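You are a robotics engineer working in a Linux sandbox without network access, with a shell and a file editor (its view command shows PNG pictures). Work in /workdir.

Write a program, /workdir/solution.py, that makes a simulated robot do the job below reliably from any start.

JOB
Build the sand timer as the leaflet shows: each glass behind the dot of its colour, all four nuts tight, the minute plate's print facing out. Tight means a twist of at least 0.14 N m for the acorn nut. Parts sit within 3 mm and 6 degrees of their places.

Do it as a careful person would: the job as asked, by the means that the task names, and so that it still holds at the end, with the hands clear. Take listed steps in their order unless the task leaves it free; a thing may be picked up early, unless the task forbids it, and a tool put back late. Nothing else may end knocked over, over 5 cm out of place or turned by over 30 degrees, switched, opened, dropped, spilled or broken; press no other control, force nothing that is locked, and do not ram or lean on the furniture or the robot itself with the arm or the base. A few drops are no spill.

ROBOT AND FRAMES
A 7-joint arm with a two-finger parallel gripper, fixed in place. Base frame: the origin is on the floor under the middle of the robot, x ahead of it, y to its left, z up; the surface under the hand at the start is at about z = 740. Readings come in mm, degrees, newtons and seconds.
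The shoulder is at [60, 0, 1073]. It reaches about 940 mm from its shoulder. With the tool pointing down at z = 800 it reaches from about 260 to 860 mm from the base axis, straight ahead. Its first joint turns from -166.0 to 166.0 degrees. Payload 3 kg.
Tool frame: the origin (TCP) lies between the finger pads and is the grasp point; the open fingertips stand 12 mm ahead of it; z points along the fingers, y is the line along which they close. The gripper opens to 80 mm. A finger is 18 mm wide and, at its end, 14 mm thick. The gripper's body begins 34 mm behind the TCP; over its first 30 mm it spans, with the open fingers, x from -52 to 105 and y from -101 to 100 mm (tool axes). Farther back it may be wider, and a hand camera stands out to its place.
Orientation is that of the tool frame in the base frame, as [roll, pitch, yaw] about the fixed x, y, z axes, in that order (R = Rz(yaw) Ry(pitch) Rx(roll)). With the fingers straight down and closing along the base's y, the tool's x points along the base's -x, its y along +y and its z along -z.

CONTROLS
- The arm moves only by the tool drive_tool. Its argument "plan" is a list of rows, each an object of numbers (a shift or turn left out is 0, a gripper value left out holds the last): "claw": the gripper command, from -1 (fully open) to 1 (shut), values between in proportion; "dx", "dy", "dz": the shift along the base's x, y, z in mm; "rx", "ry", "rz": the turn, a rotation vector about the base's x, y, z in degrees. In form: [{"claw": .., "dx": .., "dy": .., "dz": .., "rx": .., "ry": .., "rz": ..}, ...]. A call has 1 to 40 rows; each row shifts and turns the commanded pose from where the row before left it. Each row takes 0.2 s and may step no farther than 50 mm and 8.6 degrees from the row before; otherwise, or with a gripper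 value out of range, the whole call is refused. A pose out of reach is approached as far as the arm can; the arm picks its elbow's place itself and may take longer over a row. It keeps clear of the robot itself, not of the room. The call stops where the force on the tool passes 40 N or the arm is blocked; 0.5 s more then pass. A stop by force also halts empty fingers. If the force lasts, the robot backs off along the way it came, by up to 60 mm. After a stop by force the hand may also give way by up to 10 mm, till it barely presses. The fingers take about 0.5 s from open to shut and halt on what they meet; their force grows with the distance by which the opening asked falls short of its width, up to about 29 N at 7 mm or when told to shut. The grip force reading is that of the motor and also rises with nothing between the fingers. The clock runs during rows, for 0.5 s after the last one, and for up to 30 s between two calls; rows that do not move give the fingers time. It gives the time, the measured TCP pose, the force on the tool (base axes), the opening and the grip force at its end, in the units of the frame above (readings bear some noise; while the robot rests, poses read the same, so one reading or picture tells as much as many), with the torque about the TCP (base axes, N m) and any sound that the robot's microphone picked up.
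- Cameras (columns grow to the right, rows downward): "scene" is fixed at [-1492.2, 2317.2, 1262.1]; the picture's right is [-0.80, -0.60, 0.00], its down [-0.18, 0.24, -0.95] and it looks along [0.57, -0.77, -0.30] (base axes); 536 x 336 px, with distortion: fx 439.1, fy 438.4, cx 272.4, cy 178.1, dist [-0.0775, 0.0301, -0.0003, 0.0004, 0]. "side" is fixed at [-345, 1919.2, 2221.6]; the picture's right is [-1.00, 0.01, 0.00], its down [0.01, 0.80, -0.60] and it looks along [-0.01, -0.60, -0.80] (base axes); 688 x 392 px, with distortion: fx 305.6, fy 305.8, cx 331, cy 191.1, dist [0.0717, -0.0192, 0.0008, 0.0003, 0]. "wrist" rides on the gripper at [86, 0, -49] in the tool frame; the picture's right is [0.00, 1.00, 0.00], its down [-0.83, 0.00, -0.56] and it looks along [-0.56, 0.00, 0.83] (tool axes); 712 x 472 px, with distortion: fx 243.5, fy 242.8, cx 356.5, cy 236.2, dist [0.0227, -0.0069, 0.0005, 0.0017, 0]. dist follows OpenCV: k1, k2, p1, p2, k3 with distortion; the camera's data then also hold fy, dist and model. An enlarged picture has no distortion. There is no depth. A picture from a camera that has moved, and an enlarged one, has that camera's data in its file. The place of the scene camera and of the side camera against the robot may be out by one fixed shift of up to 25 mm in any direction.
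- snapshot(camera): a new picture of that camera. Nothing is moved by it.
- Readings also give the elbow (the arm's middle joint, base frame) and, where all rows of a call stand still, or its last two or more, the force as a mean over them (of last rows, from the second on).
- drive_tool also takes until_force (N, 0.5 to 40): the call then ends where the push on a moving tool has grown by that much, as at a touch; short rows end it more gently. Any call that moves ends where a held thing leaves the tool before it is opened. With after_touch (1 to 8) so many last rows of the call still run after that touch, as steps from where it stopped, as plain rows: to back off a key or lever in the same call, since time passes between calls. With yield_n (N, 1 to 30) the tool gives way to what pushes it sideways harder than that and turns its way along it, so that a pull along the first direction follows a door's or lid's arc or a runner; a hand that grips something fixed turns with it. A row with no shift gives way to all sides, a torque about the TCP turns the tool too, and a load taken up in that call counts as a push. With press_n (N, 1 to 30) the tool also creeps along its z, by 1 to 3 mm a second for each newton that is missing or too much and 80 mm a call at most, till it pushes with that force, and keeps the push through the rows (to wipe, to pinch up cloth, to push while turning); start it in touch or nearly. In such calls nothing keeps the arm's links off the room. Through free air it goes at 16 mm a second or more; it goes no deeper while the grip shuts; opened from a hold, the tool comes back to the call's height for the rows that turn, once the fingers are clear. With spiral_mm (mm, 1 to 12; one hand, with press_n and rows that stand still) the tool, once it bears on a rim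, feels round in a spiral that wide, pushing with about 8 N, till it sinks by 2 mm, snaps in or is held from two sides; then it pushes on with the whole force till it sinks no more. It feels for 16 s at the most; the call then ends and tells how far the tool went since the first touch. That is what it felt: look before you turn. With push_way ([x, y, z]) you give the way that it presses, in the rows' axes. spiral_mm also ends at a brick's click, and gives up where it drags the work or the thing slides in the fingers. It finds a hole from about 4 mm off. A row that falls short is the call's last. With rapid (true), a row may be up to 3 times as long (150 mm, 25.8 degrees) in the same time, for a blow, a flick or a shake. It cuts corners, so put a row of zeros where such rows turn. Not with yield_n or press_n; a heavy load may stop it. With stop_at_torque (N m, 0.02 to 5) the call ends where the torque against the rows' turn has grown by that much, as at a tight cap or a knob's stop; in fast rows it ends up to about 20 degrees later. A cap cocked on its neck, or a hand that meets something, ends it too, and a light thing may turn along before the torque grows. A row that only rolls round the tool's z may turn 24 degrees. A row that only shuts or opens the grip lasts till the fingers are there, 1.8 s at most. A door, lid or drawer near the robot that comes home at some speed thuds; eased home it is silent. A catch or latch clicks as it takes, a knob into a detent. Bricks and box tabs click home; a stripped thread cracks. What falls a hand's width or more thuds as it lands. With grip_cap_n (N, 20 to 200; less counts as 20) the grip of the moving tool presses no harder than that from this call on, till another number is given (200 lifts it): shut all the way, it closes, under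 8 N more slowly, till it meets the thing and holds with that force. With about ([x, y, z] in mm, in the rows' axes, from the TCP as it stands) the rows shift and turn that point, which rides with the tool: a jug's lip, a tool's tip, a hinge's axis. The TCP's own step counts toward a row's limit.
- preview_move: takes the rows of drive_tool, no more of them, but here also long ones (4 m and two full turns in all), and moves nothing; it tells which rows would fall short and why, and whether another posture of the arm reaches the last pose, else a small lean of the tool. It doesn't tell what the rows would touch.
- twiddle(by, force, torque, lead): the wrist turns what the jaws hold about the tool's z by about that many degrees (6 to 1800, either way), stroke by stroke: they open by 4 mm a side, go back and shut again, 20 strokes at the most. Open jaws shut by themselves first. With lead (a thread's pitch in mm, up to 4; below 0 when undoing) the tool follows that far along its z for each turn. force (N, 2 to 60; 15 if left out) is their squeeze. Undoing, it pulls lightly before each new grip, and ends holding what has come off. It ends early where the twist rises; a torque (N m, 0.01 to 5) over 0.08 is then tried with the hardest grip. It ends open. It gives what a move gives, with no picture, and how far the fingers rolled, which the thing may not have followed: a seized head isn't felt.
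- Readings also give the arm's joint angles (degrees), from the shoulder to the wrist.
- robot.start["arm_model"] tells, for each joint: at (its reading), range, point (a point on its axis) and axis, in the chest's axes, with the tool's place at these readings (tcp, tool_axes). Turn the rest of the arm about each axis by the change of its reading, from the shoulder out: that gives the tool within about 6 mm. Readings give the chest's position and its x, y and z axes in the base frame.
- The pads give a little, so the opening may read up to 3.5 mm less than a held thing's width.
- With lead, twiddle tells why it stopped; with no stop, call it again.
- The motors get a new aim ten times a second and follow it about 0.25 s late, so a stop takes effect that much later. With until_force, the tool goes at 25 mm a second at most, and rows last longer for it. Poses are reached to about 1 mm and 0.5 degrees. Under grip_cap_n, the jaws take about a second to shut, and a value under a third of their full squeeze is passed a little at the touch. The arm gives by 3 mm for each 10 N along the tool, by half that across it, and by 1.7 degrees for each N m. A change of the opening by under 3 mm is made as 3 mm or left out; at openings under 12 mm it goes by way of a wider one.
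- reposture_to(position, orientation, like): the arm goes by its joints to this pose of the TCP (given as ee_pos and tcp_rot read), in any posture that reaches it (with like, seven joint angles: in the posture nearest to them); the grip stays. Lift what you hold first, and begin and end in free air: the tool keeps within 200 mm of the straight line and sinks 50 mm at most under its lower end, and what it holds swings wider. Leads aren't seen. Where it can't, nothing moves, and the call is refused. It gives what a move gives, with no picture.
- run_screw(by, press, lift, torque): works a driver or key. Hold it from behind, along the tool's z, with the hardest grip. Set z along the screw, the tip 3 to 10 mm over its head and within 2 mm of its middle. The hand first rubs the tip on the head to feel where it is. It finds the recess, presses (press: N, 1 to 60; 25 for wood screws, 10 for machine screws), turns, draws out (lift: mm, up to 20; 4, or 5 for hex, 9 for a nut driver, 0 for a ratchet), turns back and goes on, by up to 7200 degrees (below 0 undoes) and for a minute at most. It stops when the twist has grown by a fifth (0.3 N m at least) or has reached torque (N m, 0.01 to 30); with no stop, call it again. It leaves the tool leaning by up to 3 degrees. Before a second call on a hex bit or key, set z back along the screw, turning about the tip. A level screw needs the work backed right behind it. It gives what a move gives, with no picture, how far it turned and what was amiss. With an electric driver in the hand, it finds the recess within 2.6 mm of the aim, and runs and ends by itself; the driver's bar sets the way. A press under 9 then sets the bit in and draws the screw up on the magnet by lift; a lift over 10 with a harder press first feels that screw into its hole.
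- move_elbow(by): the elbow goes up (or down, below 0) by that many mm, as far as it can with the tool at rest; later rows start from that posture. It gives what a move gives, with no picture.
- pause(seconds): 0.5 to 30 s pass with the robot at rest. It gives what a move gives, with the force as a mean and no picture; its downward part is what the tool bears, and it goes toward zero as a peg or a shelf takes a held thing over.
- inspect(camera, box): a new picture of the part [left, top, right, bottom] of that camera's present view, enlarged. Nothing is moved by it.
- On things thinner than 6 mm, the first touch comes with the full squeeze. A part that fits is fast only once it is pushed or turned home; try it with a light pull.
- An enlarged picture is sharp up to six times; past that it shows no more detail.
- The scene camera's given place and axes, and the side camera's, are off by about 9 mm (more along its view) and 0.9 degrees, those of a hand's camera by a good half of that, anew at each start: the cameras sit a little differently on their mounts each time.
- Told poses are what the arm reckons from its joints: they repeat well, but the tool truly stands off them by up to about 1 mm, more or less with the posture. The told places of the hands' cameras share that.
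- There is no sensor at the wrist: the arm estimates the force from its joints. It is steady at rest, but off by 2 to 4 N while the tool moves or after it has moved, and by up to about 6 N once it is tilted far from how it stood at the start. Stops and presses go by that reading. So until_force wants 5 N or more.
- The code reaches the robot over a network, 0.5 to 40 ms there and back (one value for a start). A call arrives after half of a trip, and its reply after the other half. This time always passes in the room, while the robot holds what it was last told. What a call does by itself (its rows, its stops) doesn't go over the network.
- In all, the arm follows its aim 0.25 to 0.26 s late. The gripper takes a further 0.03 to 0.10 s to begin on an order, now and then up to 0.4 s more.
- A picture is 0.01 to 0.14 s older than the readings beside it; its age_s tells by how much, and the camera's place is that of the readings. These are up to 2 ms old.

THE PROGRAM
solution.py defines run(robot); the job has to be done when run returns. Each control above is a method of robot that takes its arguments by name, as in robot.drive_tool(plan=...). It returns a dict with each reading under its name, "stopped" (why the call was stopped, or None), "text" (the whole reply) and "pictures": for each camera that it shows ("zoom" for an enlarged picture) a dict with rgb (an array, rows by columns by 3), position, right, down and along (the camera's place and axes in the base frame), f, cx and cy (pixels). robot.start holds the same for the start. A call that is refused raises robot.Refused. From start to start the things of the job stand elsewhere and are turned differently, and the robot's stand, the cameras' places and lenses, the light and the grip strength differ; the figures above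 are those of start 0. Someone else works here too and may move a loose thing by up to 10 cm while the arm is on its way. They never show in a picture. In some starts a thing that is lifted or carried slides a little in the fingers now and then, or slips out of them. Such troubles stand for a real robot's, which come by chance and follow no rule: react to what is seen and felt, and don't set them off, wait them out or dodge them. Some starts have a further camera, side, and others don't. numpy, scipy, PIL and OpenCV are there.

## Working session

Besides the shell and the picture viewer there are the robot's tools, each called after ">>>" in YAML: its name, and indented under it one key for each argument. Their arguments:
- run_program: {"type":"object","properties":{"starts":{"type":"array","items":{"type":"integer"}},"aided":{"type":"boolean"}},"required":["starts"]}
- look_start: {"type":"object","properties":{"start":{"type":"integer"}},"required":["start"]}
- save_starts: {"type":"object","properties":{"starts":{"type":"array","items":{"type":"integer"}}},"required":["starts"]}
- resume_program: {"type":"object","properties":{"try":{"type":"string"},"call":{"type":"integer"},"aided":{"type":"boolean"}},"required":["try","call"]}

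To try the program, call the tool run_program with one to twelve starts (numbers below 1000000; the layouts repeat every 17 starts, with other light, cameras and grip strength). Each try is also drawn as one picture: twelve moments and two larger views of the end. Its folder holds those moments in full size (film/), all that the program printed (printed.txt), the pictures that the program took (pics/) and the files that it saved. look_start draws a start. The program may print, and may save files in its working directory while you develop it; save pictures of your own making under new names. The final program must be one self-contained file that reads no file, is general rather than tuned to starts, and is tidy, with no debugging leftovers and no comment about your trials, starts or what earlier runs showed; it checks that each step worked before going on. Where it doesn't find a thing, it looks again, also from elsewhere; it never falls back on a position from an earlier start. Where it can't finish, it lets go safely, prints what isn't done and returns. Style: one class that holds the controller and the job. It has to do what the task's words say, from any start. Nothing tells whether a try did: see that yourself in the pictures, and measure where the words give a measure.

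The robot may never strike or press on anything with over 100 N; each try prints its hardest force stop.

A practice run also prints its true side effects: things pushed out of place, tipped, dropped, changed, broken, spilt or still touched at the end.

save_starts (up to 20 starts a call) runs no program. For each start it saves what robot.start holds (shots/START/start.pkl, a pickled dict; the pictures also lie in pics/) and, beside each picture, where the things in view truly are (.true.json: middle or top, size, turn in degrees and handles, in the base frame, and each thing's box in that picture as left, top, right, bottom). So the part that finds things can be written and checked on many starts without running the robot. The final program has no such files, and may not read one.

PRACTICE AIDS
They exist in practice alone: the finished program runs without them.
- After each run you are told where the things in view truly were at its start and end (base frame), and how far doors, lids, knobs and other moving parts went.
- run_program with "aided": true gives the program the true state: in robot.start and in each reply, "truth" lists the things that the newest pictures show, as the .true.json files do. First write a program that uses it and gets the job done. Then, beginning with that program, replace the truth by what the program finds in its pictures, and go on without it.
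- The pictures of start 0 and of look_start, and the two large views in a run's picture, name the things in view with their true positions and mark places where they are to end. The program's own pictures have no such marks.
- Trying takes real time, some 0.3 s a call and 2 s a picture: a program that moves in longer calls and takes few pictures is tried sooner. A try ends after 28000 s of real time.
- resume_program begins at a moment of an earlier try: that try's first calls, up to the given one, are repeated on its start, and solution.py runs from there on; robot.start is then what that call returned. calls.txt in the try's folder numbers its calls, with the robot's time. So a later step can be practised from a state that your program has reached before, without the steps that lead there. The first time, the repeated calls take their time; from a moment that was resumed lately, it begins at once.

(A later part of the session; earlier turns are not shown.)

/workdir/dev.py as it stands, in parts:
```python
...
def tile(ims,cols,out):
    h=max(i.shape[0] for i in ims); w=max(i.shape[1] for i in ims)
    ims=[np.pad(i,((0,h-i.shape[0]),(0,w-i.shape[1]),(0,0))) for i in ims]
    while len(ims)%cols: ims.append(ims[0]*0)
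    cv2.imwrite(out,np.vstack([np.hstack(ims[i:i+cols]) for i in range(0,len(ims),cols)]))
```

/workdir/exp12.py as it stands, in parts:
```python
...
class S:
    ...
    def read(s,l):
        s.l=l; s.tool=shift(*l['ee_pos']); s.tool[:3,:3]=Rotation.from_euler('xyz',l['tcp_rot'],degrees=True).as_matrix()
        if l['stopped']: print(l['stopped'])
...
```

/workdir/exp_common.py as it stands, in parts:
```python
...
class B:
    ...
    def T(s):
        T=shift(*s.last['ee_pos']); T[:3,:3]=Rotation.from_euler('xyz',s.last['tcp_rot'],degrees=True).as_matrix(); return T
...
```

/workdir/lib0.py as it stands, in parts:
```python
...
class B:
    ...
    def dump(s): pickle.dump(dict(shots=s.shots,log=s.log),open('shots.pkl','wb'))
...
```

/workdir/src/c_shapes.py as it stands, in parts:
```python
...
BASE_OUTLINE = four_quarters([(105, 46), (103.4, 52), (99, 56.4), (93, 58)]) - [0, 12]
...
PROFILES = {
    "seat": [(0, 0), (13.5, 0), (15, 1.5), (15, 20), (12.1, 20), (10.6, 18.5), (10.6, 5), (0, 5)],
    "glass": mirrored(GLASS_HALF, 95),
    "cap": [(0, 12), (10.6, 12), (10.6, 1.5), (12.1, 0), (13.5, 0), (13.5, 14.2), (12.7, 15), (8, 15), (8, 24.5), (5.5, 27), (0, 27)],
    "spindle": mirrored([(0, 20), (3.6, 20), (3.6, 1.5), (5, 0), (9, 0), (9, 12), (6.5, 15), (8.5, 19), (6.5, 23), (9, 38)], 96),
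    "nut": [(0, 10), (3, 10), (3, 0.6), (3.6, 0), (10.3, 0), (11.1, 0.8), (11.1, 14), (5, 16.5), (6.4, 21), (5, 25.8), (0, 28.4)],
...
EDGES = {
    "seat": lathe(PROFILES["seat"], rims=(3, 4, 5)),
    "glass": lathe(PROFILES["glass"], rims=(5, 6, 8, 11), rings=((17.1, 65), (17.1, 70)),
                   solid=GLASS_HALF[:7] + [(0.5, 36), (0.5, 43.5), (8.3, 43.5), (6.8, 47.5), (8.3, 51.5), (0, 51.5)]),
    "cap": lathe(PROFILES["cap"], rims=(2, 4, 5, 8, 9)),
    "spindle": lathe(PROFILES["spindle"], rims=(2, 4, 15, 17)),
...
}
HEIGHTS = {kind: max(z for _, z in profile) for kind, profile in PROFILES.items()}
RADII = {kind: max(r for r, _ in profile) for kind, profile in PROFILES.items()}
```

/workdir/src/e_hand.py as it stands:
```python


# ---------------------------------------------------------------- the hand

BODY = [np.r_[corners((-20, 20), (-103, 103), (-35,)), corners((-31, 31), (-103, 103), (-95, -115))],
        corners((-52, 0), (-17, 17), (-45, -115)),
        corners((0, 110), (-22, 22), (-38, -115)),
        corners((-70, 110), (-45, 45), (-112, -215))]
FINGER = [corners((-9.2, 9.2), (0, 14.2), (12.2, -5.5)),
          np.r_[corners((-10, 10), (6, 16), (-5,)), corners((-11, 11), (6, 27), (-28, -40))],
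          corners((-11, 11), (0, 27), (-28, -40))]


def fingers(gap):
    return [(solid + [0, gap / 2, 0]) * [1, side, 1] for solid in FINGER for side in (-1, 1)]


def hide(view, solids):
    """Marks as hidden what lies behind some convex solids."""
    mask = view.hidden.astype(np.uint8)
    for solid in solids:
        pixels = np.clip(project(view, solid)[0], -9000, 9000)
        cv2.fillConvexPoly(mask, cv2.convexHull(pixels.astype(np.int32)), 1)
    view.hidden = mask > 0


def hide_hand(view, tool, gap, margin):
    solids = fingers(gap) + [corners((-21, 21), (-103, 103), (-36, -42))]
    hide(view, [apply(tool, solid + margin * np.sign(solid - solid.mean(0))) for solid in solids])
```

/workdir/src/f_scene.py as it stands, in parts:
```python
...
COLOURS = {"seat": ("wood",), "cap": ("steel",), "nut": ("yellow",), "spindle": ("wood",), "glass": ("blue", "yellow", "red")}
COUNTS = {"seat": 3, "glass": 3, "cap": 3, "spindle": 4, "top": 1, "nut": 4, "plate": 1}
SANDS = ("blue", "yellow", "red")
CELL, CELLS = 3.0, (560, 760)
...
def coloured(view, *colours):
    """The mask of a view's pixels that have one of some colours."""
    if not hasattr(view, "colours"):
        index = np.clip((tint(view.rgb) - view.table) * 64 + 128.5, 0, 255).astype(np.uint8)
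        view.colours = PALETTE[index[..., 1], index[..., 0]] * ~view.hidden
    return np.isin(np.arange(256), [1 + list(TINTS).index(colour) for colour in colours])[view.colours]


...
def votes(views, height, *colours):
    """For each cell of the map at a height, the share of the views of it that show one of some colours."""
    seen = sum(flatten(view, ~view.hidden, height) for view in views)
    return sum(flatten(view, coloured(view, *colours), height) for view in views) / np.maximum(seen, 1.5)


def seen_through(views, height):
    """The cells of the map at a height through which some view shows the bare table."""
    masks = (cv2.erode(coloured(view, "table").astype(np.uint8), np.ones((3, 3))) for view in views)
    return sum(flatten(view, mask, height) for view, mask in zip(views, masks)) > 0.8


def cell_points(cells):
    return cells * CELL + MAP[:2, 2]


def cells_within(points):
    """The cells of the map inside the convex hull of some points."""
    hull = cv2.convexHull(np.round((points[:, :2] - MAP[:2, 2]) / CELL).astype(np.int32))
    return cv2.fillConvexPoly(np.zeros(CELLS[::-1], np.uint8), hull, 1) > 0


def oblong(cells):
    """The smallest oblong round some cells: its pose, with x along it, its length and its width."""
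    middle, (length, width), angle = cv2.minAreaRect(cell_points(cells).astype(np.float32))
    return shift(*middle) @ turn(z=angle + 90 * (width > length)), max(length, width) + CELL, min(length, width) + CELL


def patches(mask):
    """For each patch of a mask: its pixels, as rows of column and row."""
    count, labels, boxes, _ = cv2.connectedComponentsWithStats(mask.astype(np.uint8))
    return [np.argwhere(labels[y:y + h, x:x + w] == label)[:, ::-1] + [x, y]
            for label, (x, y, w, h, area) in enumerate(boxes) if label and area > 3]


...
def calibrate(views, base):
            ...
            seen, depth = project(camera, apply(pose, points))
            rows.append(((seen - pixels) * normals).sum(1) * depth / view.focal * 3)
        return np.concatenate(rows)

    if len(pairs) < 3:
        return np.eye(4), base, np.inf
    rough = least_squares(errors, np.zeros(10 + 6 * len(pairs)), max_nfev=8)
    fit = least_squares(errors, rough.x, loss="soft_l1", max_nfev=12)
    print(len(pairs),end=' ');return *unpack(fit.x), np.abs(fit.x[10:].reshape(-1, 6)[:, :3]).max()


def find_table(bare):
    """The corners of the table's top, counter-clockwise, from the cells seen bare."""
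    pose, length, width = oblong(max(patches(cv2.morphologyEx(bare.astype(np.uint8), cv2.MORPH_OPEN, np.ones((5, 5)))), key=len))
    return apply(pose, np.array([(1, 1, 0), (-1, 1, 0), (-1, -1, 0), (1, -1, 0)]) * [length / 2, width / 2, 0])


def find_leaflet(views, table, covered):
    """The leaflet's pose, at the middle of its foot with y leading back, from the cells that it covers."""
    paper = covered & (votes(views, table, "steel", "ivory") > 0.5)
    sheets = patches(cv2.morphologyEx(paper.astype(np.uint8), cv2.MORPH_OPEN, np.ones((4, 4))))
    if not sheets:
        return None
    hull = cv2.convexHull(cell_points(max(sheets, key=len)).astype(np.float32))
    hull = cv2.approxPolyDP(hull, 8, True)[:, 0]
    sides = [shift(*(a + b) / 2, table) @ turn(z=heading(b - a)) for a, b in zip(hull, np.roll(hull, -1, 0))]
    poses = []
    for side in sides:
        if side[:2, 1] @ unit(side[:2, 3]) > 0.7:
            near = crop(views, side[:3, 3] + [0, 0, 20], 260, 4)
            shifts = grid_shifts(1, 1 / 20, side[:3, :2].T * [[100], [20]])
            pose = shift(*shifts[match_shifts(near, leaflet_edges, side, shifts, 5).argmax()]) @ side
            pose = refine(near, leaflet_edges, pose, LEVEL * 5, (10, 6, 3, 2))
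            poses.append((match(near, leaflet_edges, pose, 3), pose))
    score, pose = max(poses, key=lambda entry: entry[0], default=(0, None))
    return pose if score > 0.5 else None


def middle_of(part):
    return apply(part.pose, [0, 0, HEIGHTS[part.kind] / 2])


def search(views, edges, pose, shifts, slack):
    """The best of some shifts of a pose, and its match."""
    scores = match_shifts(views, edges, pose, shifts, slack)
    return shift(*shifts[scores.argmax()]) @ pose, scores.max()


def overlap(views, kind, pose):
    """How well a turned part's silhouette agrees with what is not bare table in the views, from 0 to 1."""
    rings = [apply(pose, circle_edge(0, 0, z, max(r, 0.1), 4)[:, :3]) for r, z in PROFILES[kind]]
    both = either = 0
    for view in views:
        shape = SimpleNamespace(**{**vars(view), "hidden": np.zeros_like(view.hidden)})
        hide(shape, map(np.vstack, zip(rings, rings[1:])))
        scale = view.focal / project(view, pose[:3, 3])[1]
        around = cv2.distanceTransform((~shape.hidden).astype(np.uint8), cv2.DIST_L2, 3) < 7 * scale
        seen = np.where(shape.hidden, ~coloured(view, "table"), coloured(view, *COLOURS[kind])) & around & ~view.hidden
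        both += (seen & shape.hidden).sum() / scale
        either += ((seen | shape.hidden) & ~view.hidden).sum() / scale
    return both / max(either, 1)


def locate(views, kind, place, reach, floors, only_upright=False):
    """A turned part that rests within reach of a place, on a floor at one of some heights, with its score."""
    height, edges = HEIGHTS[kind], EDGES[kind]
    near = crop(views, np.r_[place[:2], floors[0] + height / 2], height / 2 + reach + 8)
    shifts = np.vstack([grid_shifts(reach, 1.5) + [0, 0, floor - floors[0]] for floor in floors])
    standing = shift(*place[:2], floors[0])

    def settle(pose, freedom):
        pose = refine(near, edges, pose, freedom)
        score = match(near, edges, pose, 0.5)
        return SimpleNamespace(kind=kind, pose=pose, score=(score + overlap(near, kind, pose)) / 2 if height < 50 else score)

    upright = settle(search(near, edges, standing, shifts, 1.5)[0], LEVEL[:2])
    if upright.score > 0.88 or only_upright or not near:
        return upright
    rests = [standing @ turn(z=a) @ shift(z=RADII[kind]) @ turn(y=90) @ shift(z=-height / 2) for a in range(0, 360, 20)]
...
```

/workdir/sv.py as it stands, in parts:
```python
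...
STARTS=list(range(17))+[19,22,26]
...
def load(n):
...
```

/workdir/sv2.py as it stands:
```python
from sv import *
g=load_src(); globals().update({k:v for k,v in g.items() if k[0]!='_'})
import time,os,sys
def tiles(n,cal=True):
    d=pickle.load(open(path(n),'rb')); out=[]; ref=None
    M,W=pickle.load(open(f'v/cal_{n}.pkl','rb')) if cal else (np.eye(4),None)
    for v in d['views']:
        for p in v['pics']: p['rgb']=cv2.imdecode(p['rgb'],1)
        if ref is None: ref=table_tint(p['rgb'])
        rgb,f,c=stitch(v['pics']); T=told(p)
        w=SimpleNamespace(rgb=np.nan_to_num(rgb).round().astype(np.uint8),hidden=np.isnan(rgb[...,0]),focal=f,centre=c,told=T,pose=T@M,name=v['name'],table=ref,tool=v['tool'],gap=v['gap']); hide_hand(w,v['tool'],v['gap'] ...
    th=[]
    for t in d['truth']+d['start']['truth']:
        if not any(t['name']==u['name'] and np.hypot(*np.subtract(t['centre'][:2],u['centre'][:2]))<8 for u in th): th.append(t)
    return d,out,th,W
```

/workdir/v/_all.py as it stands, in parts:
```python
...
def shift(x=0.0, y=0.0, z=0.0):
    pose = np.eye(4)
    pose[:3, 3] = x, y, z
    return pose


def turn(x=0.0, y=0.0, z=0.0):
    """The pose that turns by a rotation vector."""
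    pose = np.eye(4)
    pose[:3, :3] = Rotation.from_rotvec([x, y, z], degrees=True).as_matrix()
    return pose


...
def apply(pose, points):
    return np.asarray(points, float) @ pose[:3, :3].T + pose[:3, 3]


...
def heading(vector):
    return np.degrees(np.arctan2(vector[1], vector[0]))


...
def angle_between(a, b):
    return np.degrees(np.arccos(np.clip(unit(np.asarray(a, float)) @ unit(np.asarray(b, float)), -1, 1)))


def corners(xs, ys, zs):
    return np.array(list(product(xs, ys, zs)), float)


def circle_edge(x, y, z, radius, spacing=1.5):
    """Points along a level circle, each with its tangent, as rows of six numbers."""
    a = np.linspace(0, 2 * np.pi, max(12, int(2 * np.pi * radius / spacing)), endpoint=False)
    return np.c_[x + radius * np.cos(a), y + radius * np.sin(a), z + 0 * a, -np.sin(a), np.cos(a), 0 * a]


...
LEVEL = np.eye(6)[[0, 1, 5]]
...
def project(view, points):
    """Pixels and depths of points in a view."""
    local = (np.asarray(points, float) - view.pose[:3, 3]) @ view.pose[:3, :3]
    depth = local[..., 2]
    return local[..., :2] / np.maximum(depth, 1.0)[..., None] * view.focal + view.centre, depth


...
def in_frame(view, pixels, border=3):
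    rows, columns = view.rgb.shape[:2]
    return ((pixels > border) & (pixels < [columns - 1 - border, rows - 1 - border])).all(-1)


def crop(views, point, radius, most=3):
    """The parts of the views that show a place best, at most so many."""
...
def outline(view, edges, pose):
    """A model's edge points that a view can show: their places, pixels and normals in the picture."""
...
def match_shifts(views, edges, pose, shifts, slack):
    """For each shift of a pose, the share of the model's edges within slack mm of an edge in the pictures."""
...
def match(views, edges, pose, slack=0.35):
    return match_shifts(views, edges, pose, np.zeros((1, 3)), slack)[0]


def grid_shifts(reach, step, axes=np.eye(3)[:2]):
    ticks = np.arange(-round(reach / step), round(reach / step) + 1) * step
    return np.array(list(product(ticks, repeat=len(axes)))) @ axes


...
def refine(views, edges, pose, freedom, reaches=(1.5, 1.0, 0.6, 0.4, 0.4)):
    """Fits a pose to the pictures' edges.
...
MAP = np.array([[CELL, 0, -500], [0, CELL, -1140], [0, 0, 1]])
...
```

```bash
cd /workdir && python - <<'EOF'
import re
p='src/e_hand.py'; s=open(p).read()
a=s.index('BODY = ['); b=s.index('FINGER = [')
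s=s[:a]+'''BODY = [corners((-20, 20), (-103, 103), (-35, -85)),
        corners((-32, 32), (-103, 103), (-83, -115)),
        corners((-52, 0), (-18.5, 18.5), (-45, -115)),
        np.array([(x, y, z) for x, z in ((30, -86), (96, -46), (113, -68), (113, -115), (30, -115)) for y in (-13, 13)]),
        corners((-70, 110), (-45, 45), (-112, -215))]
'''+s[b:]
open(p,'w').write(s)
p='src/f_scene.py'; s=open(p).read()
s=s.replace("print(len(pairs),end=' ');return *unpack","return *unpack")
a=s.index('def middle_of(part)')
s=s[:a]+'''def middle_of(part):
    return apply(part.pose, [0, 0, HEIGHTS[part.kind] / 2])


def is_upright(part):
    return part.pose[2, 2] > 0.9


def search(views, edges, pose, shifts, slack):
    """The best of some shifts of a pose, and its match."""
    scores = match_shifts(views, edges, pose, shifts, slack)
    return shift(*shifts[scores.argmax()]) @ pose, scores.max()


def overlap(views, kind, pose):
    """How well a turned part's silhouette agrees with what is not bare table in the views, from 0 to 1."""
    both = either = 0
    for view in views:
        shape = SimpleNamespace(**{**vars(view), "hidden": np.zeros_like(view.hidden)})
        hide(shape, [apply(pose, solid) for solid in SOLIDS[kind]])
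        scale = view.focal / project(view, pose[:3, 3])[1]
        around = cv2.distanceTransform((~shape.hidden).astype(np.uint8), cv2.DIST_L2, 3) < 7 * scale
        seen = np.where(shape.hidden, ~coloured(view, "table"), coloured(view, *COLOURS[kind])) & around & ~view.hidden
        both += (seen & shape.hidden).sum() / scale
        either += ((seen | shape.hidden) & ~view.hidden).sum() / scale
    return both / max(either, 1)


def settle(views, kind, pose, freedom):
    """A part fitted to the views from a close guess, with its score."""
    pose = refine(views, EDGES[kind], pose, freedom)
    score = match(views, EDGES[kind], pose, 0.5)
    if kind in ("seat", "cap", "nut"):
        share = 0.25 if kind == "cap" else 0.5
        score += share * (overlap(views, kind, pose) - score)
    return SimpleNamespace(kind=kind, pose=pose, score=score, colour=None)


def best_of(parts):
    return max(parts, key=lambda part: part.score)


def locate_standing(views, kind, place, reach, table):
    """A turned part that stands within reach of a place, on the table or in its holder."""
    near = crop(views, np.r_[place[:2], table + HEIGHTS[kind] / 2], HEIGHTS[kind] / 2 + reach + 8)
    guesses = [search(near, EDGES[kind], shift(*place[:2], table + floor), grid_shifts(reach, 1.5), 1.5)[0]
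               for floor in FLOORS.get(kind, (0,))]
    return best_of(settle(near, kind, guess, LEVEL[:2]) for guess in guesses)


def locate_fallen(views, kind, place, reach, floor):
    """A turned part that lies on its side or stands on its head within reach of a place."""
    height = HEIGHTS[kind]
    near = crop(views, np.r_[place[:2], floor + RADII[kind]], height / 2 + reach + 8)
    spot = shift(*place[:2], floor)
    rests = [spot @ turn(z=a) @ shift(z=RADII[kind]) @ turn(y=90) @ shift(z=-height / 2)
             for a in (range(0, 360, 20) if height < 50 else range(0, 180, 6))]
    if height < 50:
        rests.append(spot @ shift(z=height) @ turn(x=180))
    rests = [search(near, EDGES[kind], pose, grid_shifts(reach, 1.5), 1.5) for pose in rests]
    rests.sort(key=lambda entry: -entry[1] - overlap(near, kind, entry[0]))
    return best_of(settle(near, kind, pose, LEVEL * [[1], [1], [5]]) for pose, _ in rests[:3])


def locate_top(views, guess):
    """The top, level or propped on something, from a guess at its outline on the table."""
    near = crop(views, guess[:3, 3], 125)
    shifts = np.vstack([grid_shifts(12, 3) + [0, 0, z] for z in (0, 6, 12, 18)])
    leans = (0, 0), (-8, 0), (8, 0), (0, -7), (0, 7)
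    guesses = [search(near, top_edges, guess @ turn(z=a) @ turn(*lean), shifts, 3) for a in (-4, 0, 4) for lean in leans]
    guesses.sort(key=lambda entry: -entry[1])
    return best_of(settle(near, "top", refine(near, top_edges, pose, 3 * np.eye(6), (5, 3, 2)), np.eye(6))
                   for pose, _ in guesses[:3])


def print_seen(views, pose):
    """The share of the plate's -y face that the views show in the colours of its printed dots."""
    face = apply(pose, corners(np.arange(-63, 63.5, 0.5), (-1.5,), np.arange(13, 30)))
    shares = [0.0]
    for view in views:
        pixels = project(view, face)[0]
        if angle_between(view.pose[:3, 3] - pose[:3, 3], -pose[:3, 1]) < 72 and in_frame(view, pixels).all():
            shares.append(coloured(view, "red", "blue")[tuple(pixels.round().astype(int).T[::-1])].mean())
    return max(shares)


def locate_plate(views, guess):
    """The plate standing in its block, from a guess at the block's outline."""
    near = crop(views, guess[:3, 3], 90, 4)
    shifts = grid_shifts(1, 1 / 10, guess[:3, :2].T * [[14], [10]])
    pose = max((search(near, plate_edges, guess @ turn(z=a), shifts, 1.5) for a in range(-8, 9, 2)), key=lambda entry: entry[1])[0]
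    plate = settle(near, "plate", pose, LEVEL)
    front, back = print_seen(views, plate.pose), print_seen(views, plate.pose @ turn(z=180))
    plate.pose = plate.pose @ turn(z=180 * (back > front))
    plate.score *= max(front, back) > 0.004
    return plate


def peaks(scores, least, spacing, most):
    """The places of the highest cells of a map."""
    scores, found = scores.copy(), []
    while len(found) < most and scores.max() > least:
        cell = np.unravel_index(scores.argmax(), scores.shape)[::-1]
        found.append(cell_points(np.array(cell)))
        cv2.circle(scores, tuple(map(int, cell)), int(spacing / CELL), 0, -1)
    return found


def spots(scores, radius):
    """How much each cell of a map stands out as the middle of a round spot."""
    inner, outer = (int(2 * r / CELL) | 1 for r in (0.7 * radius, radius + 10))
    ring = cv2.circle(np.zeros((outer + 2, outer + 2), np.float32), (outer // 2 + 1,) * 2, outer // 2, 1)
    return cv2.blur(scores, (inner, inner)) - cv2.filter2D(scores, -1, ring / ring.sum())


def oblongs(mask, lengths, widths):
    """The poses of the patches of a map that have a given size."""
    shapes = [oblong(patch) for patch in patches(morph(morph(mask, cv2.MORPH_CLOSE, 3), cv2.MORPH_OPEN, 3))]
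    return [pose for pose, length, width in shapes if lengths[0] < length < lengths[1] and widths[0] < width < widths[1]]


def distinct(parts):
    """The parts that pass for real, best first, and one for each place."""
    kept = []
    for part in sorted(parts, key=lambda part: -part.score):
        if part.score > LEAST_SCORE[part.kind] and all(np.linalg.norm(middle_of(part) - middle_of(other)) > 18 for other in kept):
            kept.append(part)
    return kept


def find_turned(views, table, area, kind, colour, count):
    """At most so many turned parts of one kind and colour within an area of the map."""
    height, radius = HEIGHTS[kind], RADII[kind]
    low = votes(views, table + 12, colour) * (area & ~seen_through(views, table + 12))
    if kind == "spindle":
        wood = np.minimum(votes(views, table + 60, colour), votes(views, table + 88, colour))
        seeds = peaks(cv2.blur(wood, (3, 3)) * (area & ~seen_through(views, table + 88)), 0.45, 20, 30)
    elif kind == "glass":
        seeds = peaks(spots(votes(views, table + 28, colour), 15) * (area & ~seen_through(views, table + 28)), 0.25, 20, 3)
    else:
        seeds = peaks(spots(low, radius) * area, 0.25, 20, 14)
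    found = [locate_standing(views, kind, seed, 15 if height > 50 else 8, table) for seed in seeds]
    sure = [part for part in distinct(found) if part.score > SURE_SCORE[kind]]
    if len(sure) < count:
        if height > 50:
            seeds = [cell_points(patch).mean(0) for patch in patches(low > 0.5) if 25 < len(patch) < 350]
        seeds = [seed for seed in seeds if all(np.linalg.norm(seed - part.pose[:2, 3]) > 25 for part in sure)]
        found += [locate_fallen(views, kind, seed, 24 if height > 50 else 8, table) for seed in seeds[:8]]
    for part in found:
        part.colour = colour
    return distinct(found)[:count]


def find_parts(views, table, area, wanted):
    """The loose parts within an area of the map, given a list of the kinds and colours wanted."""
    parts = []
    for kind, colour in dict.fromkeys(wanted):
        if kind == "top":
            outlines = oblongs(area & (votes(views, table + 20, colour) > 0.5), (150, 230), (50, 125))
            found = distinct(locate_top(views, shift(z=table) @ pose) for pose in outlines)[:1]
        elif kind == "plate":
            outlines = oblongs(area & (votes(views, table + 12, "wood") > 0.4), (60, 105), (22, 56))
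            found = distinct(locate_plate(views, shift(z=table + 5) @ pose) for pose in outlines)[:1]
        else:
            found = find_turned(views, table, area, kind, colour, wanted.count((kind, colour)))
        for part in found:
            part.colour = colour
        parts += found
    return parts
'''
s=s.replace('''    for part in found:
        part.colour = colour
    return distinct(found)[:count]''','''    return distinct(found)[:count]''')
s=s.replace('''COUNTS = {"seat": 3, "glass": 3, "cap": 3, "spindle": 4, "top": 1, "nut": 4, "plate": 1}
''','''FLOORS = {"glass": (0, 6), "spindle": (0, 8)}
LEAST_SCORE = {"seat": 0.74, "glass": 0.55, "cap": 0.6, "spindle": 0.55, "top": 0.5, "nut": 0.65, "plate": 0.45}
SURE_SCORE = {"seat": 0.82, "glass": 0.55, "cap": 0.66, "spindle": 0.55, "nut": 0.88}
''')
s=s.replace('''def oblong(cells):''','''def morph(mask, operation, size):
    return cv2.morphologyEx(mask.astype(np.uint8), operation, np.ones((size, size), np.uint8)) > 0


def oblong(cells):''')
s=s.replace("cv2.morphologyEx(bare.astype(np.uint8), cv2.MORPH_OPEN, np.ones((5, 5)))","morph(bare, cv2.MORPH_OPEN, 5)")
s=s.replace("cv2.morphologyEx(paper.astype(np.uint8), cv2.MORPH_OPEN, np.ones((4, 4)))","morph(paper, cv2.MORPH_OPEN, 4)")
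s=s.replace('''(cv2.erode(coloured(view, "table").astype(np.uint8), np.ones((3, 3))) for view in views)''','''(morph(coloured(view, "table"), cv2.MORPH_ERODE, 3) for view in views)''')
open(p,'w').write(s)
p='src/c_shapes.py'; s=open(p).read()
a=s.index('HEIGHTS = {')
s=s[:a]+'''HEIGHTS = {kind: max(z for _, z in profile) for kind, profile in PROFILES.items()} | {"top": 12, "plate": 32}
RADII = {kind: max(r for r, _ in profile) for kind, profile in PROFILES.items()}
SOLIDS = {kind: [np.vstack([circle_edge(0, 0, z, max(r, 0.1), 4)[:, :3] for r, z in pair]) for pair in zip(profile, profile[1:])]
          for kind, profile in PROFILES.items()}
SOLIDS["top"] = [corners((-94, -56), (-42, 42), (0, 12)), corners((-56, 56), (-25, 25), (0, 12)), corners((56, 94), (-42, 42), (0, 12))]
SOLIDS["plate"] = [corners((-65, 65), (-1.5, 1.5), (0, 32))]
'''
open(p,'w').write(s)
EOF
cat > t9.py <<'EOF'
from sv2 import *
np.set_printoptions(legacy='1.25')
KN={'cork seat':'seat','steel cap':'cap','acorn nut':'nut','spindle':'spindle','timer top':'top','minute plate':'plate'}
WANT=[('seat','wood')]*3+[('glass',c) for c in SANDS]+[('cap','steel')]*3+[('spindle','wood')]*4+[('top','walnut')]+[('nut','yellow')]*4+[('plate','ivory')]
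ims=[]
for n in map(int,sys.argv[1:]) if sys.argv[1:] else STARTS:
    d,V,th,W=tiles(n); V=[v for v in V if v.name in('near','far')]; t=time.time(); z=W[2,3]
    bare=seen_through(V,z); T=find_table(bare); inside=cells_within(T); L=find_leaflet(V,z,inside&~bare)
    area=morph(inside,cv2.MORPH_ERODE,15); area&=~cells_within(apply(L,corners((-215,215),(-3,300),(0,))))&~cells_within(apply(W,np.c_[BASE_OUTLINE,0*BASE_OUTLINE[:,0]]))
    P=find_parts(V,z,area,WANT); print(n,'%.1fs'%(time.time()-t),len(P),' '.join('%s%s%.2f'%(p.kind[:2],'' if is_upright(p) else '~',p.score) for p in P))
    pickle.dump((P,T,L,W,area,~seen_through(V,z+4)),open(f'v/parts_{n}.pkl','wb'))
    for t in th:
        k=KN.get(t['name'],'glass' if 'glass' in t['name'] else None)
        if k:
            e=min([np.linalg.norm(middle_of(p)-t['centre']) for p in P if p.kind==k]+[999])
            if e>2.5: print('    OFF',t['name'],t['centre'],round(e,1))
            if k in('top','plate') and e<50:
                p=[p for p in P if p.kind==k][0]; print('      ',k,'err %.1f'%e,'yaw err %.1f'%((heading(p.pose[:3,0])-t['yaw']+90)%(180 if k=='top' else 360)-90),'tilt %.1f'%angle_between(p.pose[:3,2],[0,0,1]),t['tilt'], (round(print_seen(V,p.pose),4),round(print_seen(V,p.pose@turn(z=180)),4)) if k=='plate' else '')
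EOF
(python t9.py 0 1 2 3 4 5 6 7 8 9 > v/o1.txt 2>&1 &  python t9.py 10 11 12 13 14 15 16 19 22 26 > v/o2.txt 2>&1; wait); cat v/o1.txt v/o2.txt
```

```text
0 12.2s 19 se0.96 se0.95 se0.93 gl0.79 gl0.83 gl0.81 ca0.77 ca0.75 ca0.75 sp0.88 sp0.83 sp0.81 sp0.77 to0.94 nu0.93 nu0.92 nu~0.84 nu~0.80 pl0.89
       top err 0.5 yaw err 0.2 tilt 0.2 0 
       plate err 0.8 yaw err 0.5 tilt 0.0 0 (0.0423, 0.0)
1 11.0s 19 se0.94 se0.93 se0.93 gl0.81 gl0.79 gl0.80 ca0.74 ca0.74 ca0.72 sp0.86 sp0.80 sp0.78 sp0.75 to0.95 nu0.91 nu0.89 nu~0.86 nu~0.83 pl0.89
       top err 1.2 yaw err 0.3 tilt 0.2 0 
       plate err 1.3 yaw err 0.2 tilt 0.0 0 (0.0314, 0.0)
2 12.4s 19 se0.94 se0.93 se0.92 gl0.79 gl0.77 gl0.84 ca0.76 ca0.74 ca0.72 sp0.86 sp0.83 sp0.82 sp0.80 to0.93 nu0.89 nu~0.88 nu~0.84 nu~0.81 pl0.92
       top err 0.6 yaw err -0.2 tilt 0.1 0 
       plate err 0.4 yaw err 0.0 tilt 0.0 0 (0.0407, 0.0)
3 10.5s 19 se0.93 se0.92 se0.91 gl0.76 gl0.76 gl0.74 ca0.76 ca0.76 ca0.76 sp0.81 sp0.81 sp0.80 sp0.78 to0.94 nu0.89 nu~0.85 nu~0.85 nu~0.81 pl0.90
       top err 1.2 yaw err -0.4 tilt 0.1 0 
       plate err 0.6 yaw err 0.5 tilt 0.0 0 (0.0337, 0.0)
4 9.0s 18 se0.95 se0.93 se0.93 gl0.81 gl0.81 gl0.83 ca0.77 ca0.75 ca0.75 sp0.90 sp0.90 sp0.88 sp0.88 to0.95 nu0.95 nu0.95 nu0.94 pl0.95
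    OFF spindle [758.0, -162.0, 796.0] 61.5
    OFF spindle [728.0, -339.0, 796.0] 2.7
       top err 1.4 yaw err -0.1 tilt 0.4 0 
       plate err 1.0 yaw err 0.2 tilt 0.0 0 (0.0263, 0.0)
5 10.2s 18 se0.94 se0.92 se0.92 gl0.77 gl0.81 gl0.75 ca0.76 ca0.75 ca0.72 sp0.84 sp0.83 sp0.81 sp0.81 to0.96 nu0.92 nu0.91 nu0.91 nu~0.84
       top err 0.7 yaw err -0.3 tilt 0.1 0 
    OFF minute plate [760.0, 120.0, 761.0] 999
6 10.5s 19 se0.95 se0.94 se0.93 gl0.76 gl0.79 gl0.82 ca0.77 ca0.74 ca0.73 sp0.83 sp0.76 sp0.76 sp0.72 to0.92 nu0.92 nu0.90 nu~0.84 nu~0.83 pl0.89
    OFF spindle [768.0, -299.0, 796.0] 2.5
    OFF spindle [775.0, -358.0, 796.0] 3.0
       top err 2.3 yaw err -0.3 tilt 0.2 0 
       plate err 2.0 yaw err -0.1 tilt 0.0 0 (0.0398, 0.0)
    OFF acorn nut [537.0, 19.0, 750.0] 2.5
7 10.6s 19 se0.94 se0.94 se0.92 gl0.74 gl0.82 gl0.78 ca0.79 ca0.75 ca0.74 sp0.82 sp0.81 sp0.80 sp0.79 to0.95 nu0.89 nu~0.85 nu~0.83 nu~0.82 pl0.90
    OFF red sand glass [813.0, 476.0, 793.0] 2.5
       top err 0.8 yaw err -0.1 tilt 0.1 0 
       plate err 0.9 yaw err -0.1 tilt 0.0 0 (0.03, 0.0)
8 12.1s 18 se0.93 se0.93 se0.93 gl0.78 gl0.76 gl0.83 ca0.76 ca0.75 ca0.73 sp0.81 sp0.80 sp0.79 sp0.78 to0.91 nu0.91 nu0.90 nu0.90 nu~0.82
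       top err 1.1 yaw err 0.3 tilt 8.7 9 
    OFF minute plate [747.0, -60.0, 761.0] 999
9 10.4s 19 se0.93 se0.92 se0.92 gl0.76 gl0.73 gl0.81 ca0.74 ca0.72 ca0.71 sp0.78 sp0.76 sp0.73 sp0.72 to0.90 nu0.90 nu0.88 nu~0.86 nu~0.79 pl0.85
       top err 0.8 yaw err -0.4 tilt 0.1 0 
       plate err 0.8 yaw err -0.5 tilt 0.0 0 (0.0356, 0.0)
10 12.8s 19 se0.94 se0.94 se0.92 gl0.79 gl0.77 gl0.84 ca0.77 ca0.75 ca0.69 sp0.84 sp0.84 sp0.84 sp0.84 to0.98 nu0.91 nu~0.84 nu~0.82 nu~0.78 pl0.89
       top err 1.5 yaw err -0.6 tilt 0.5 0 
       plate err 1.6 yaw err -0.4 tilt 0.0 0 (0.0349, 0.0)
    OFF acorn nut [437.0, -117.0, 750.0] 2.8
11 10.5s 18 se0.92 se0.91 se0.90 gl0.75 gl0.75 gl0.76 ca0.78 ca0.71 ca0.70 sp0.79 sp0.77 sp0.76 sp0.75 to0.90 nu~0.85 nu~0.83 nu~0.82 nu~0.77
       top err 1.1 yaw err 0.1 tilt 0.1 0 
    OFF minute plate [785.0, 101.0, 761.0] 999
12 11.7s 19 se0.93 se0.92 se0.91 gl0.77 gl0.76 gl0.83 ca0.82 ca0.73 ca0.73 sp0.78 sp0.77 sp0.71 sp0.69 to0.87 nu0.90 nu0.90 nu~0.83 nu~0.80 pl0.85
    OFF spindle [746.0, -479.0, 796.0] 3.3
       top err 1.7 yaw err -0.2 tilt 0.2 0 
       plate err 0.7 yaw err 0.3 tilt 0.0 0 (0.0358, 0.0)
13 11.6s 19 se0.94 se0.94 se0.93 gl0.78 gl0.78 gl0.77 ca0.79 ca0.76 ca0.74 sp0.86 sp0.84 sp0.79 sp0.78 to0.91 nu~0.91 nu0.91 nu0.91 nu0.91 pl0.88
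       top err 0.8 yaw err -0.4 tilt 0.4 0 
       plate err 0.8 yaw err 0.0 tilt 0.0 0 (0.0309, 0.0)
14 12.7s 19 se0.93 se0.92 se0.91 gl0.75 gl0.75 gl0.75 ca0.70 ca0.69 ca0.69 sp0.75 sp0.75 sp0.74 sp0.68 to0.91 nu0.90 nu0.89 nu~0.78 nu~0.78 pl0.88
       top err 1.0 yaw err -0.0 tilt 0.1 0 
       plate err 1.2 yaw err -0.1 tilt 0.0 0 (0.0286, 0.0)
15 12.1s 18 se0.92 se0.92 se0.88 gl0.74 gl0.76 gl0.74 ca0.74 ca0.72 ca0.69 sp0.81 sp0.80 sp0.80 sp0.79 to0.93 nu0.89 nu0.89 nu~0.81 nu~0.80
       top err 1.2 yaw err -0.5 tilt 6.0 6 
    OFF minute plate [540.0, 614.0, 761.0] 999
16 12.5s 19 se0.93 se0.92 se0.91 gl0.76 gl0.76 gl0.75 ca0.79 ca0.75 ca0.74 sp0.81 sp0.78 sp0.74 sp0.71 to0.97 nu0.90 nu~0.85 nu~0.84 nu~0.84 pl0.91
    OFF cork seat [855.0, 368.0, 750.0] 3.4
    OFF cork seat [682.0, 479.0, 750.0] 3.6
    OFF spindle [759.0, -201.0, 796.0] 2.5
       top err 1.7 yaw err 0.2 tilt 0.2 0 
       plate err 1.6 yaw err 0.0 tilt 0.0 0 (0.0307, 0.0)
19 11.7s 19 se0.94 se0.93 se0.90 gl0.80 gl0.79 gl0.86 ca0.75 ca0.74 ca0.73 sp0.83 sp0.82 sp0.81 sp0.80 to0.92 nu0.90 nu~0.88 nu~0.88 nu~0.82 pl0.91
       top err 0.1 yaw err -0.3 tilt 0.2 0 
       plate err 0.9 yaw err 0.1 tilt 0.0 0 (0.0356, 0.0)
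22 10.8s 19 se0.94 se0.92 se0.92 gl0.73 gl0.79 gl0.78 ca0.77 ca0.76 ca0.73 sp0.84 sp0.82 sp0.82 sp0.78 to0.95 nu0.89 nu0.89 nu0.88 nu~0.80 pl0.86
       top err 0.4 yaw err -0.2 tilt 0.1 0 
       plate err 0.8 yaw err 0.2 tilt 0.0 0 (0.0295, 0.0)
26 10.8s 19 se0.94 se0.93 se0.93 gl0.75 gl0.73 gl0.80 ca0.74 ca0.72 ca0.70 sp0.84 sp0.79 sp0.75 sp0.73 to0.83 nu0.90 nu0.90 nu~0.85 nu~0.80 pl0.90
       top err 2.5 yaw err -0.4 tilt 0.2 0 
       plate err 0.4 yaw err -0.4 tilt 0.0 0 (0.036, 0.0)
```

```bash
cd /workdir && cat > t14.py <<'EOF'
from sv2 import *
ims=[]
for n in (5,8,11,15):
    d,V,th,W=tiles(n); V=[v for v in V if v.name in('near','far')]; z=W[2,3]
    P,T,L,W,area,low=pickle.load(open(f'v/parts_{n}.pkl','rb'))
    c=np.array([t for t in th if t['name']=='minute plate'][0]['centre']); i,j=((c[:2]-MAP[:2,2])/3).astype(int)
    for m in (votes(V,z+12,'wood'),votes(V,z+12,'wood','ivory'),~seen_through(V,z+12)*area,~seen_through(V,z+4)*area):
        ims.append(cv2.resize((np.dstack([m[j-45:j+45,i-45:i+45]]*3)*255).astype(np.uint8),None,fx=3,fy=3,interpolation=0))
    for v in crop(V,c,80,2): ims.append(cv2.resize(v.rgb[...,::-1],(270,270)))
    print(n,[(np.round(p[:2,3]),round(l),round(w)) for p,l,w in map(oblong,patches(morph(morph(area&(votes(V,z+12,'wood')>.4),cv2.MORPH_CLOSE,3),cv2.MORPH_OPEN,3))) if np.linalg.norm(p[:2,3]-c[:2])<60])
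tile(ims,6,'v/a.png')
EOF
python t14.py
```

```text
5 [(array([735., 117.]), 82, 15), (array([758., 117.]), 82, 13)]
8 [(array([744., -61.]), 97, 59)]
11 [(array([781., 102.]), 93, 57)]
15 [(array([535., 612.]), 113, 58)]
```

View /workdir/v/a.png

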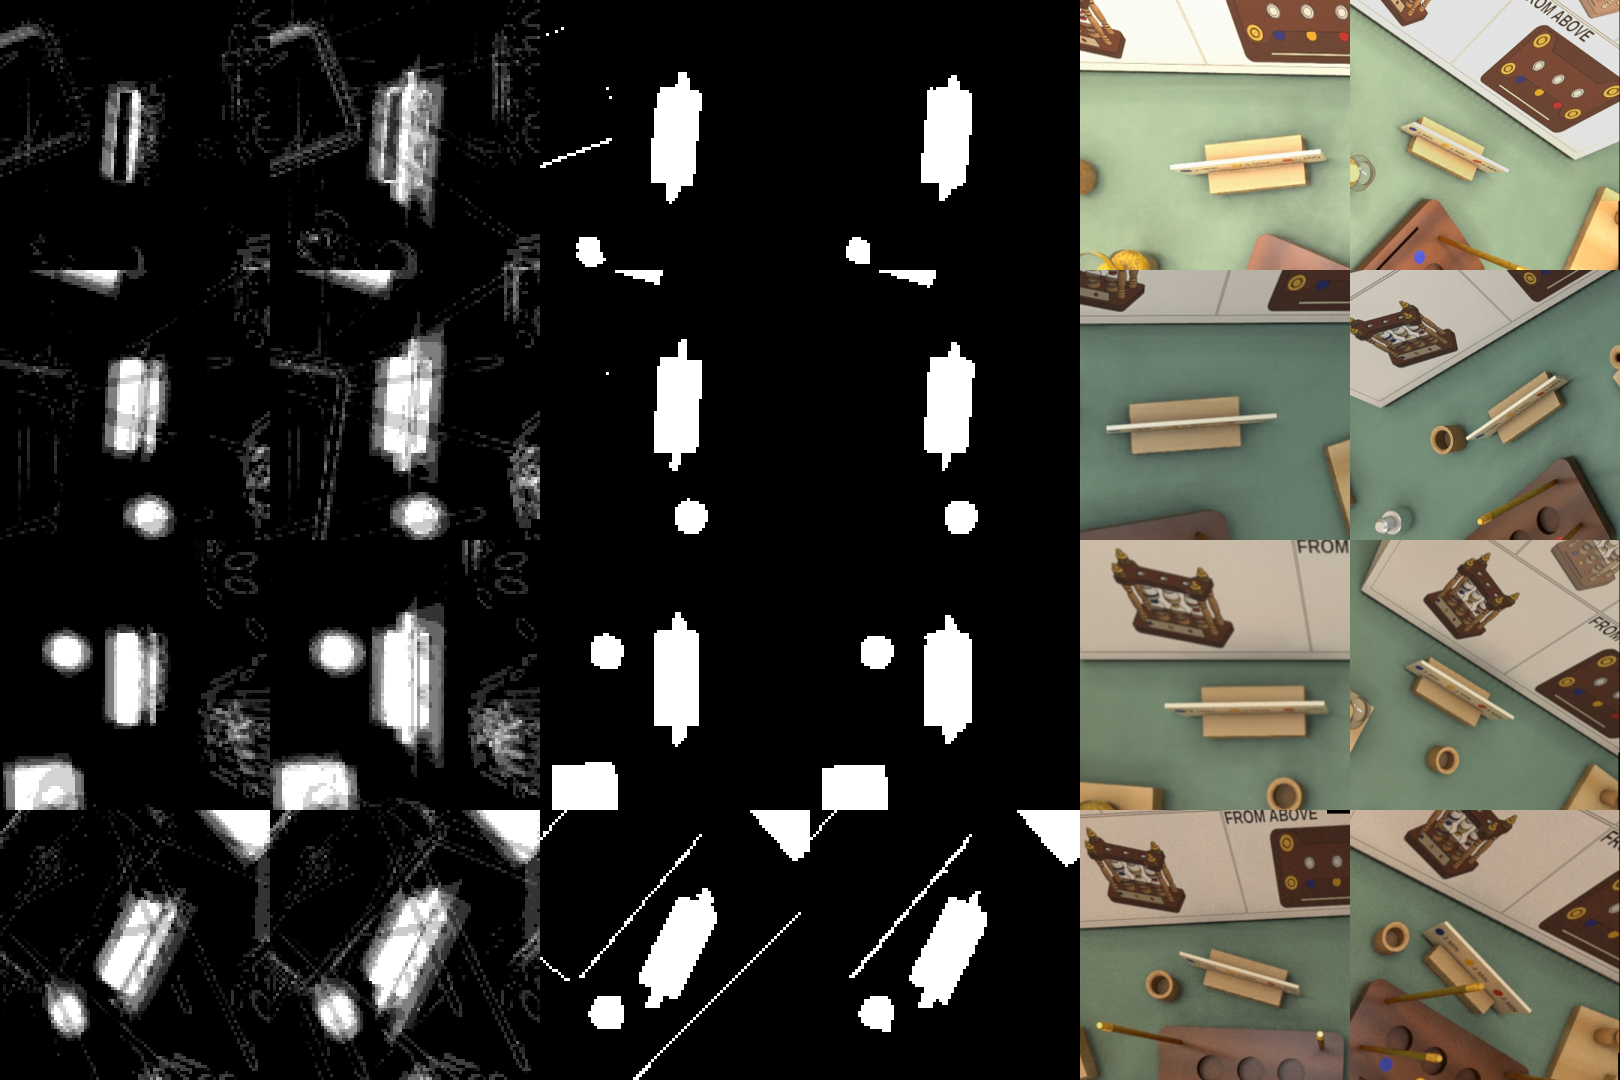

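```bash
cd /workdir && python - <<'EOF'
p='src/f_scene.py'; s=open(p).read()
s=s.replace('''    return cv2.morphologyEx(mask.astype(np.uint8), operation, np.ones((size, size), np.uint8)) > 0''','''    disc = np.hypot(*np.indices((size, size)) - size // 2) < size / 2
    return cv2.morphologyEx(mask.astype(np.uint8), operation, disc.astype(np.uint8)) > 0''')
s=s.replace("morph(paper, cv2.MORPH_OPEN, 4)","morph(paper, cv2.MORPH_OPEN, 5)")
s=s.replace('''    shapes = [oblong(patch) for patch in patches(morph(morph(mask, cv2.MORPH_CLOSE, 3), cv2.MORPH_OPEN, 3))]
''','''    shapes = [oblong(patch) for size in (5, 11) for patch in patches(morph(mask, cv2.MORPH_OPEN, size))]
''')
s=s.replace('''oblongs(area & (votes(views, table + 20, colour) > 0.5), (150, 230), (50, 125))''','''oblongs(area & morph(votes(views, table + 20, colour) > 0.5, cv2.MORPH_CLOSE, 7), (150, 230), (50, 125))''')
s=s.replace('''oblongs(area & (votes(views, table + 12, "wood") > 0.4), (60, 105), (22, 56))''','''oblongs(area & ~seen_through(views, table + 8), (70, 145), (28, 64))''')
open(p,'w').write(s)
EOF
(python t9.py 0 1 2 3 4 5 6 7 8 9 > v/o1.txt 2>&1 &  python t9.py 10 11 12 13 14 15 16 19 22 26 > v/o2.txt 2>&1; wait); cat v/o1.txt v/o2.txt | cut -c1-190 | sed 's/se0.*to0/to0/' | grep -v "top err [01]\|plate err [01]"
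```

```text
0 14.9s 19 to0.94 nu0.93 nu0.92 nu~0.84 nu~0.80 pl0.89
1 13.2s 19 to0.95 nu0.91 nu0.89 nu~0.86 nu~0.83 pl0.89
2 14.1s 19 to0.93 nu0.89 nu~0.88 nu~0.84 nu~0.81 pl0.92
3 12.4s 19 to0.94 nu0.89 nu~0.85 nu~0.85 nu~0.81 pl0.90
4 10.2s 18 to0.95 nu0.95 nu0.95 nu0.94 pl0.95
    OFF spindle [758.0, -162.0, 796.0] 61.5
    OFF spindle [728.0, -339.0, 796.0] 2.7
5 12.2s 19 to0.96 nu0.92 nu0.91 nu0.91 nu~0.84 pl0.85
6 12.4s 19 to0.92 nu0.92 nu0.90 nu~0.84 nu~0.83 pl0.89
    OFF spindle [768.0, -299.0, 796.0] 2.5
    OFF spindle [775.0, -358.0, 796.0] 3.0
       top err 2.3 yaw err -0.3 tilt 0.2 0 
       plate err 2.0 yaw err -0.1 tilt 0.0 0 (0.04, 0.0)
    OFF acorn nut [537.0, 19.0, 750.0] 2.5
7 12.1s 19 to0.95 nu0.89 nu~0.85 nu~0.83 nu~0.82 pl0.90
    OFF red sand glass [813.0, 476.0, 793.0] 2.5
8 14.1s 19 to0.91 nu0.91 nu0.90 nu0.90 nu~0.82 pl0.89
9 13.7s 19 to0.90 nu0.90 nu0.88 nu~0.86 nu~0.79 pl0.85
10 14.7s 19 to0.98 nu0.91 nu~0.84 nu~0.82 nu~0.78 pl0.89
    OFF acorn nut [437.0, -117.0, 750.0] 2.8
11 12.5s 19 to0.90 nu~0.85 nu~0.83 nu~0.82 nu~0.77 pl0.89
12 12.7s 19 to0.87 nu0.90 nu0.90 nu~0.83 nu~0.80 pl0.83
    OFF spindle [746.0, -479.0, 796.0] 3.3
13 13.0s 19 to0.91 nu~0.91 nu0.91 nu0.91 nu0.91 pl0.88
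14 15.5s 19 to0.91 nu0.90 nu0.89 nu~0.78 nu~0.78 pl0.88
15 14.4s 19 to0.93 nu0.89 nu0.89 nu~0.81 nu~0.80 pl0.73
16 14.6s 19 to0.97 nu0.90 nu~0.85 nu~0.84 nu~0.84 pl0.91
    OFF cork seat [855.0, 368.0, 750.0] 3.4
    OFF cork seat [682.0, 479.0, 750.0] 3.6
    OFF spindle [759.0, -201.0, 796.0] 2.5
19 13.5s 19 to0.92 nu0.90 nu~0.88 nu~0.88 nu~0.82 pl0.90
22 14.3s 19 to0.95 nu0.89 nu0.89 nu0.88 nu~0.80 pl0.86
26 12.5s 19 to0.83 nu0.90 nu0.90 nu~0.85 nu~0.80 pl0.90
       top err 2.5 yaw err -0.4 tilt 0.2 0 
```

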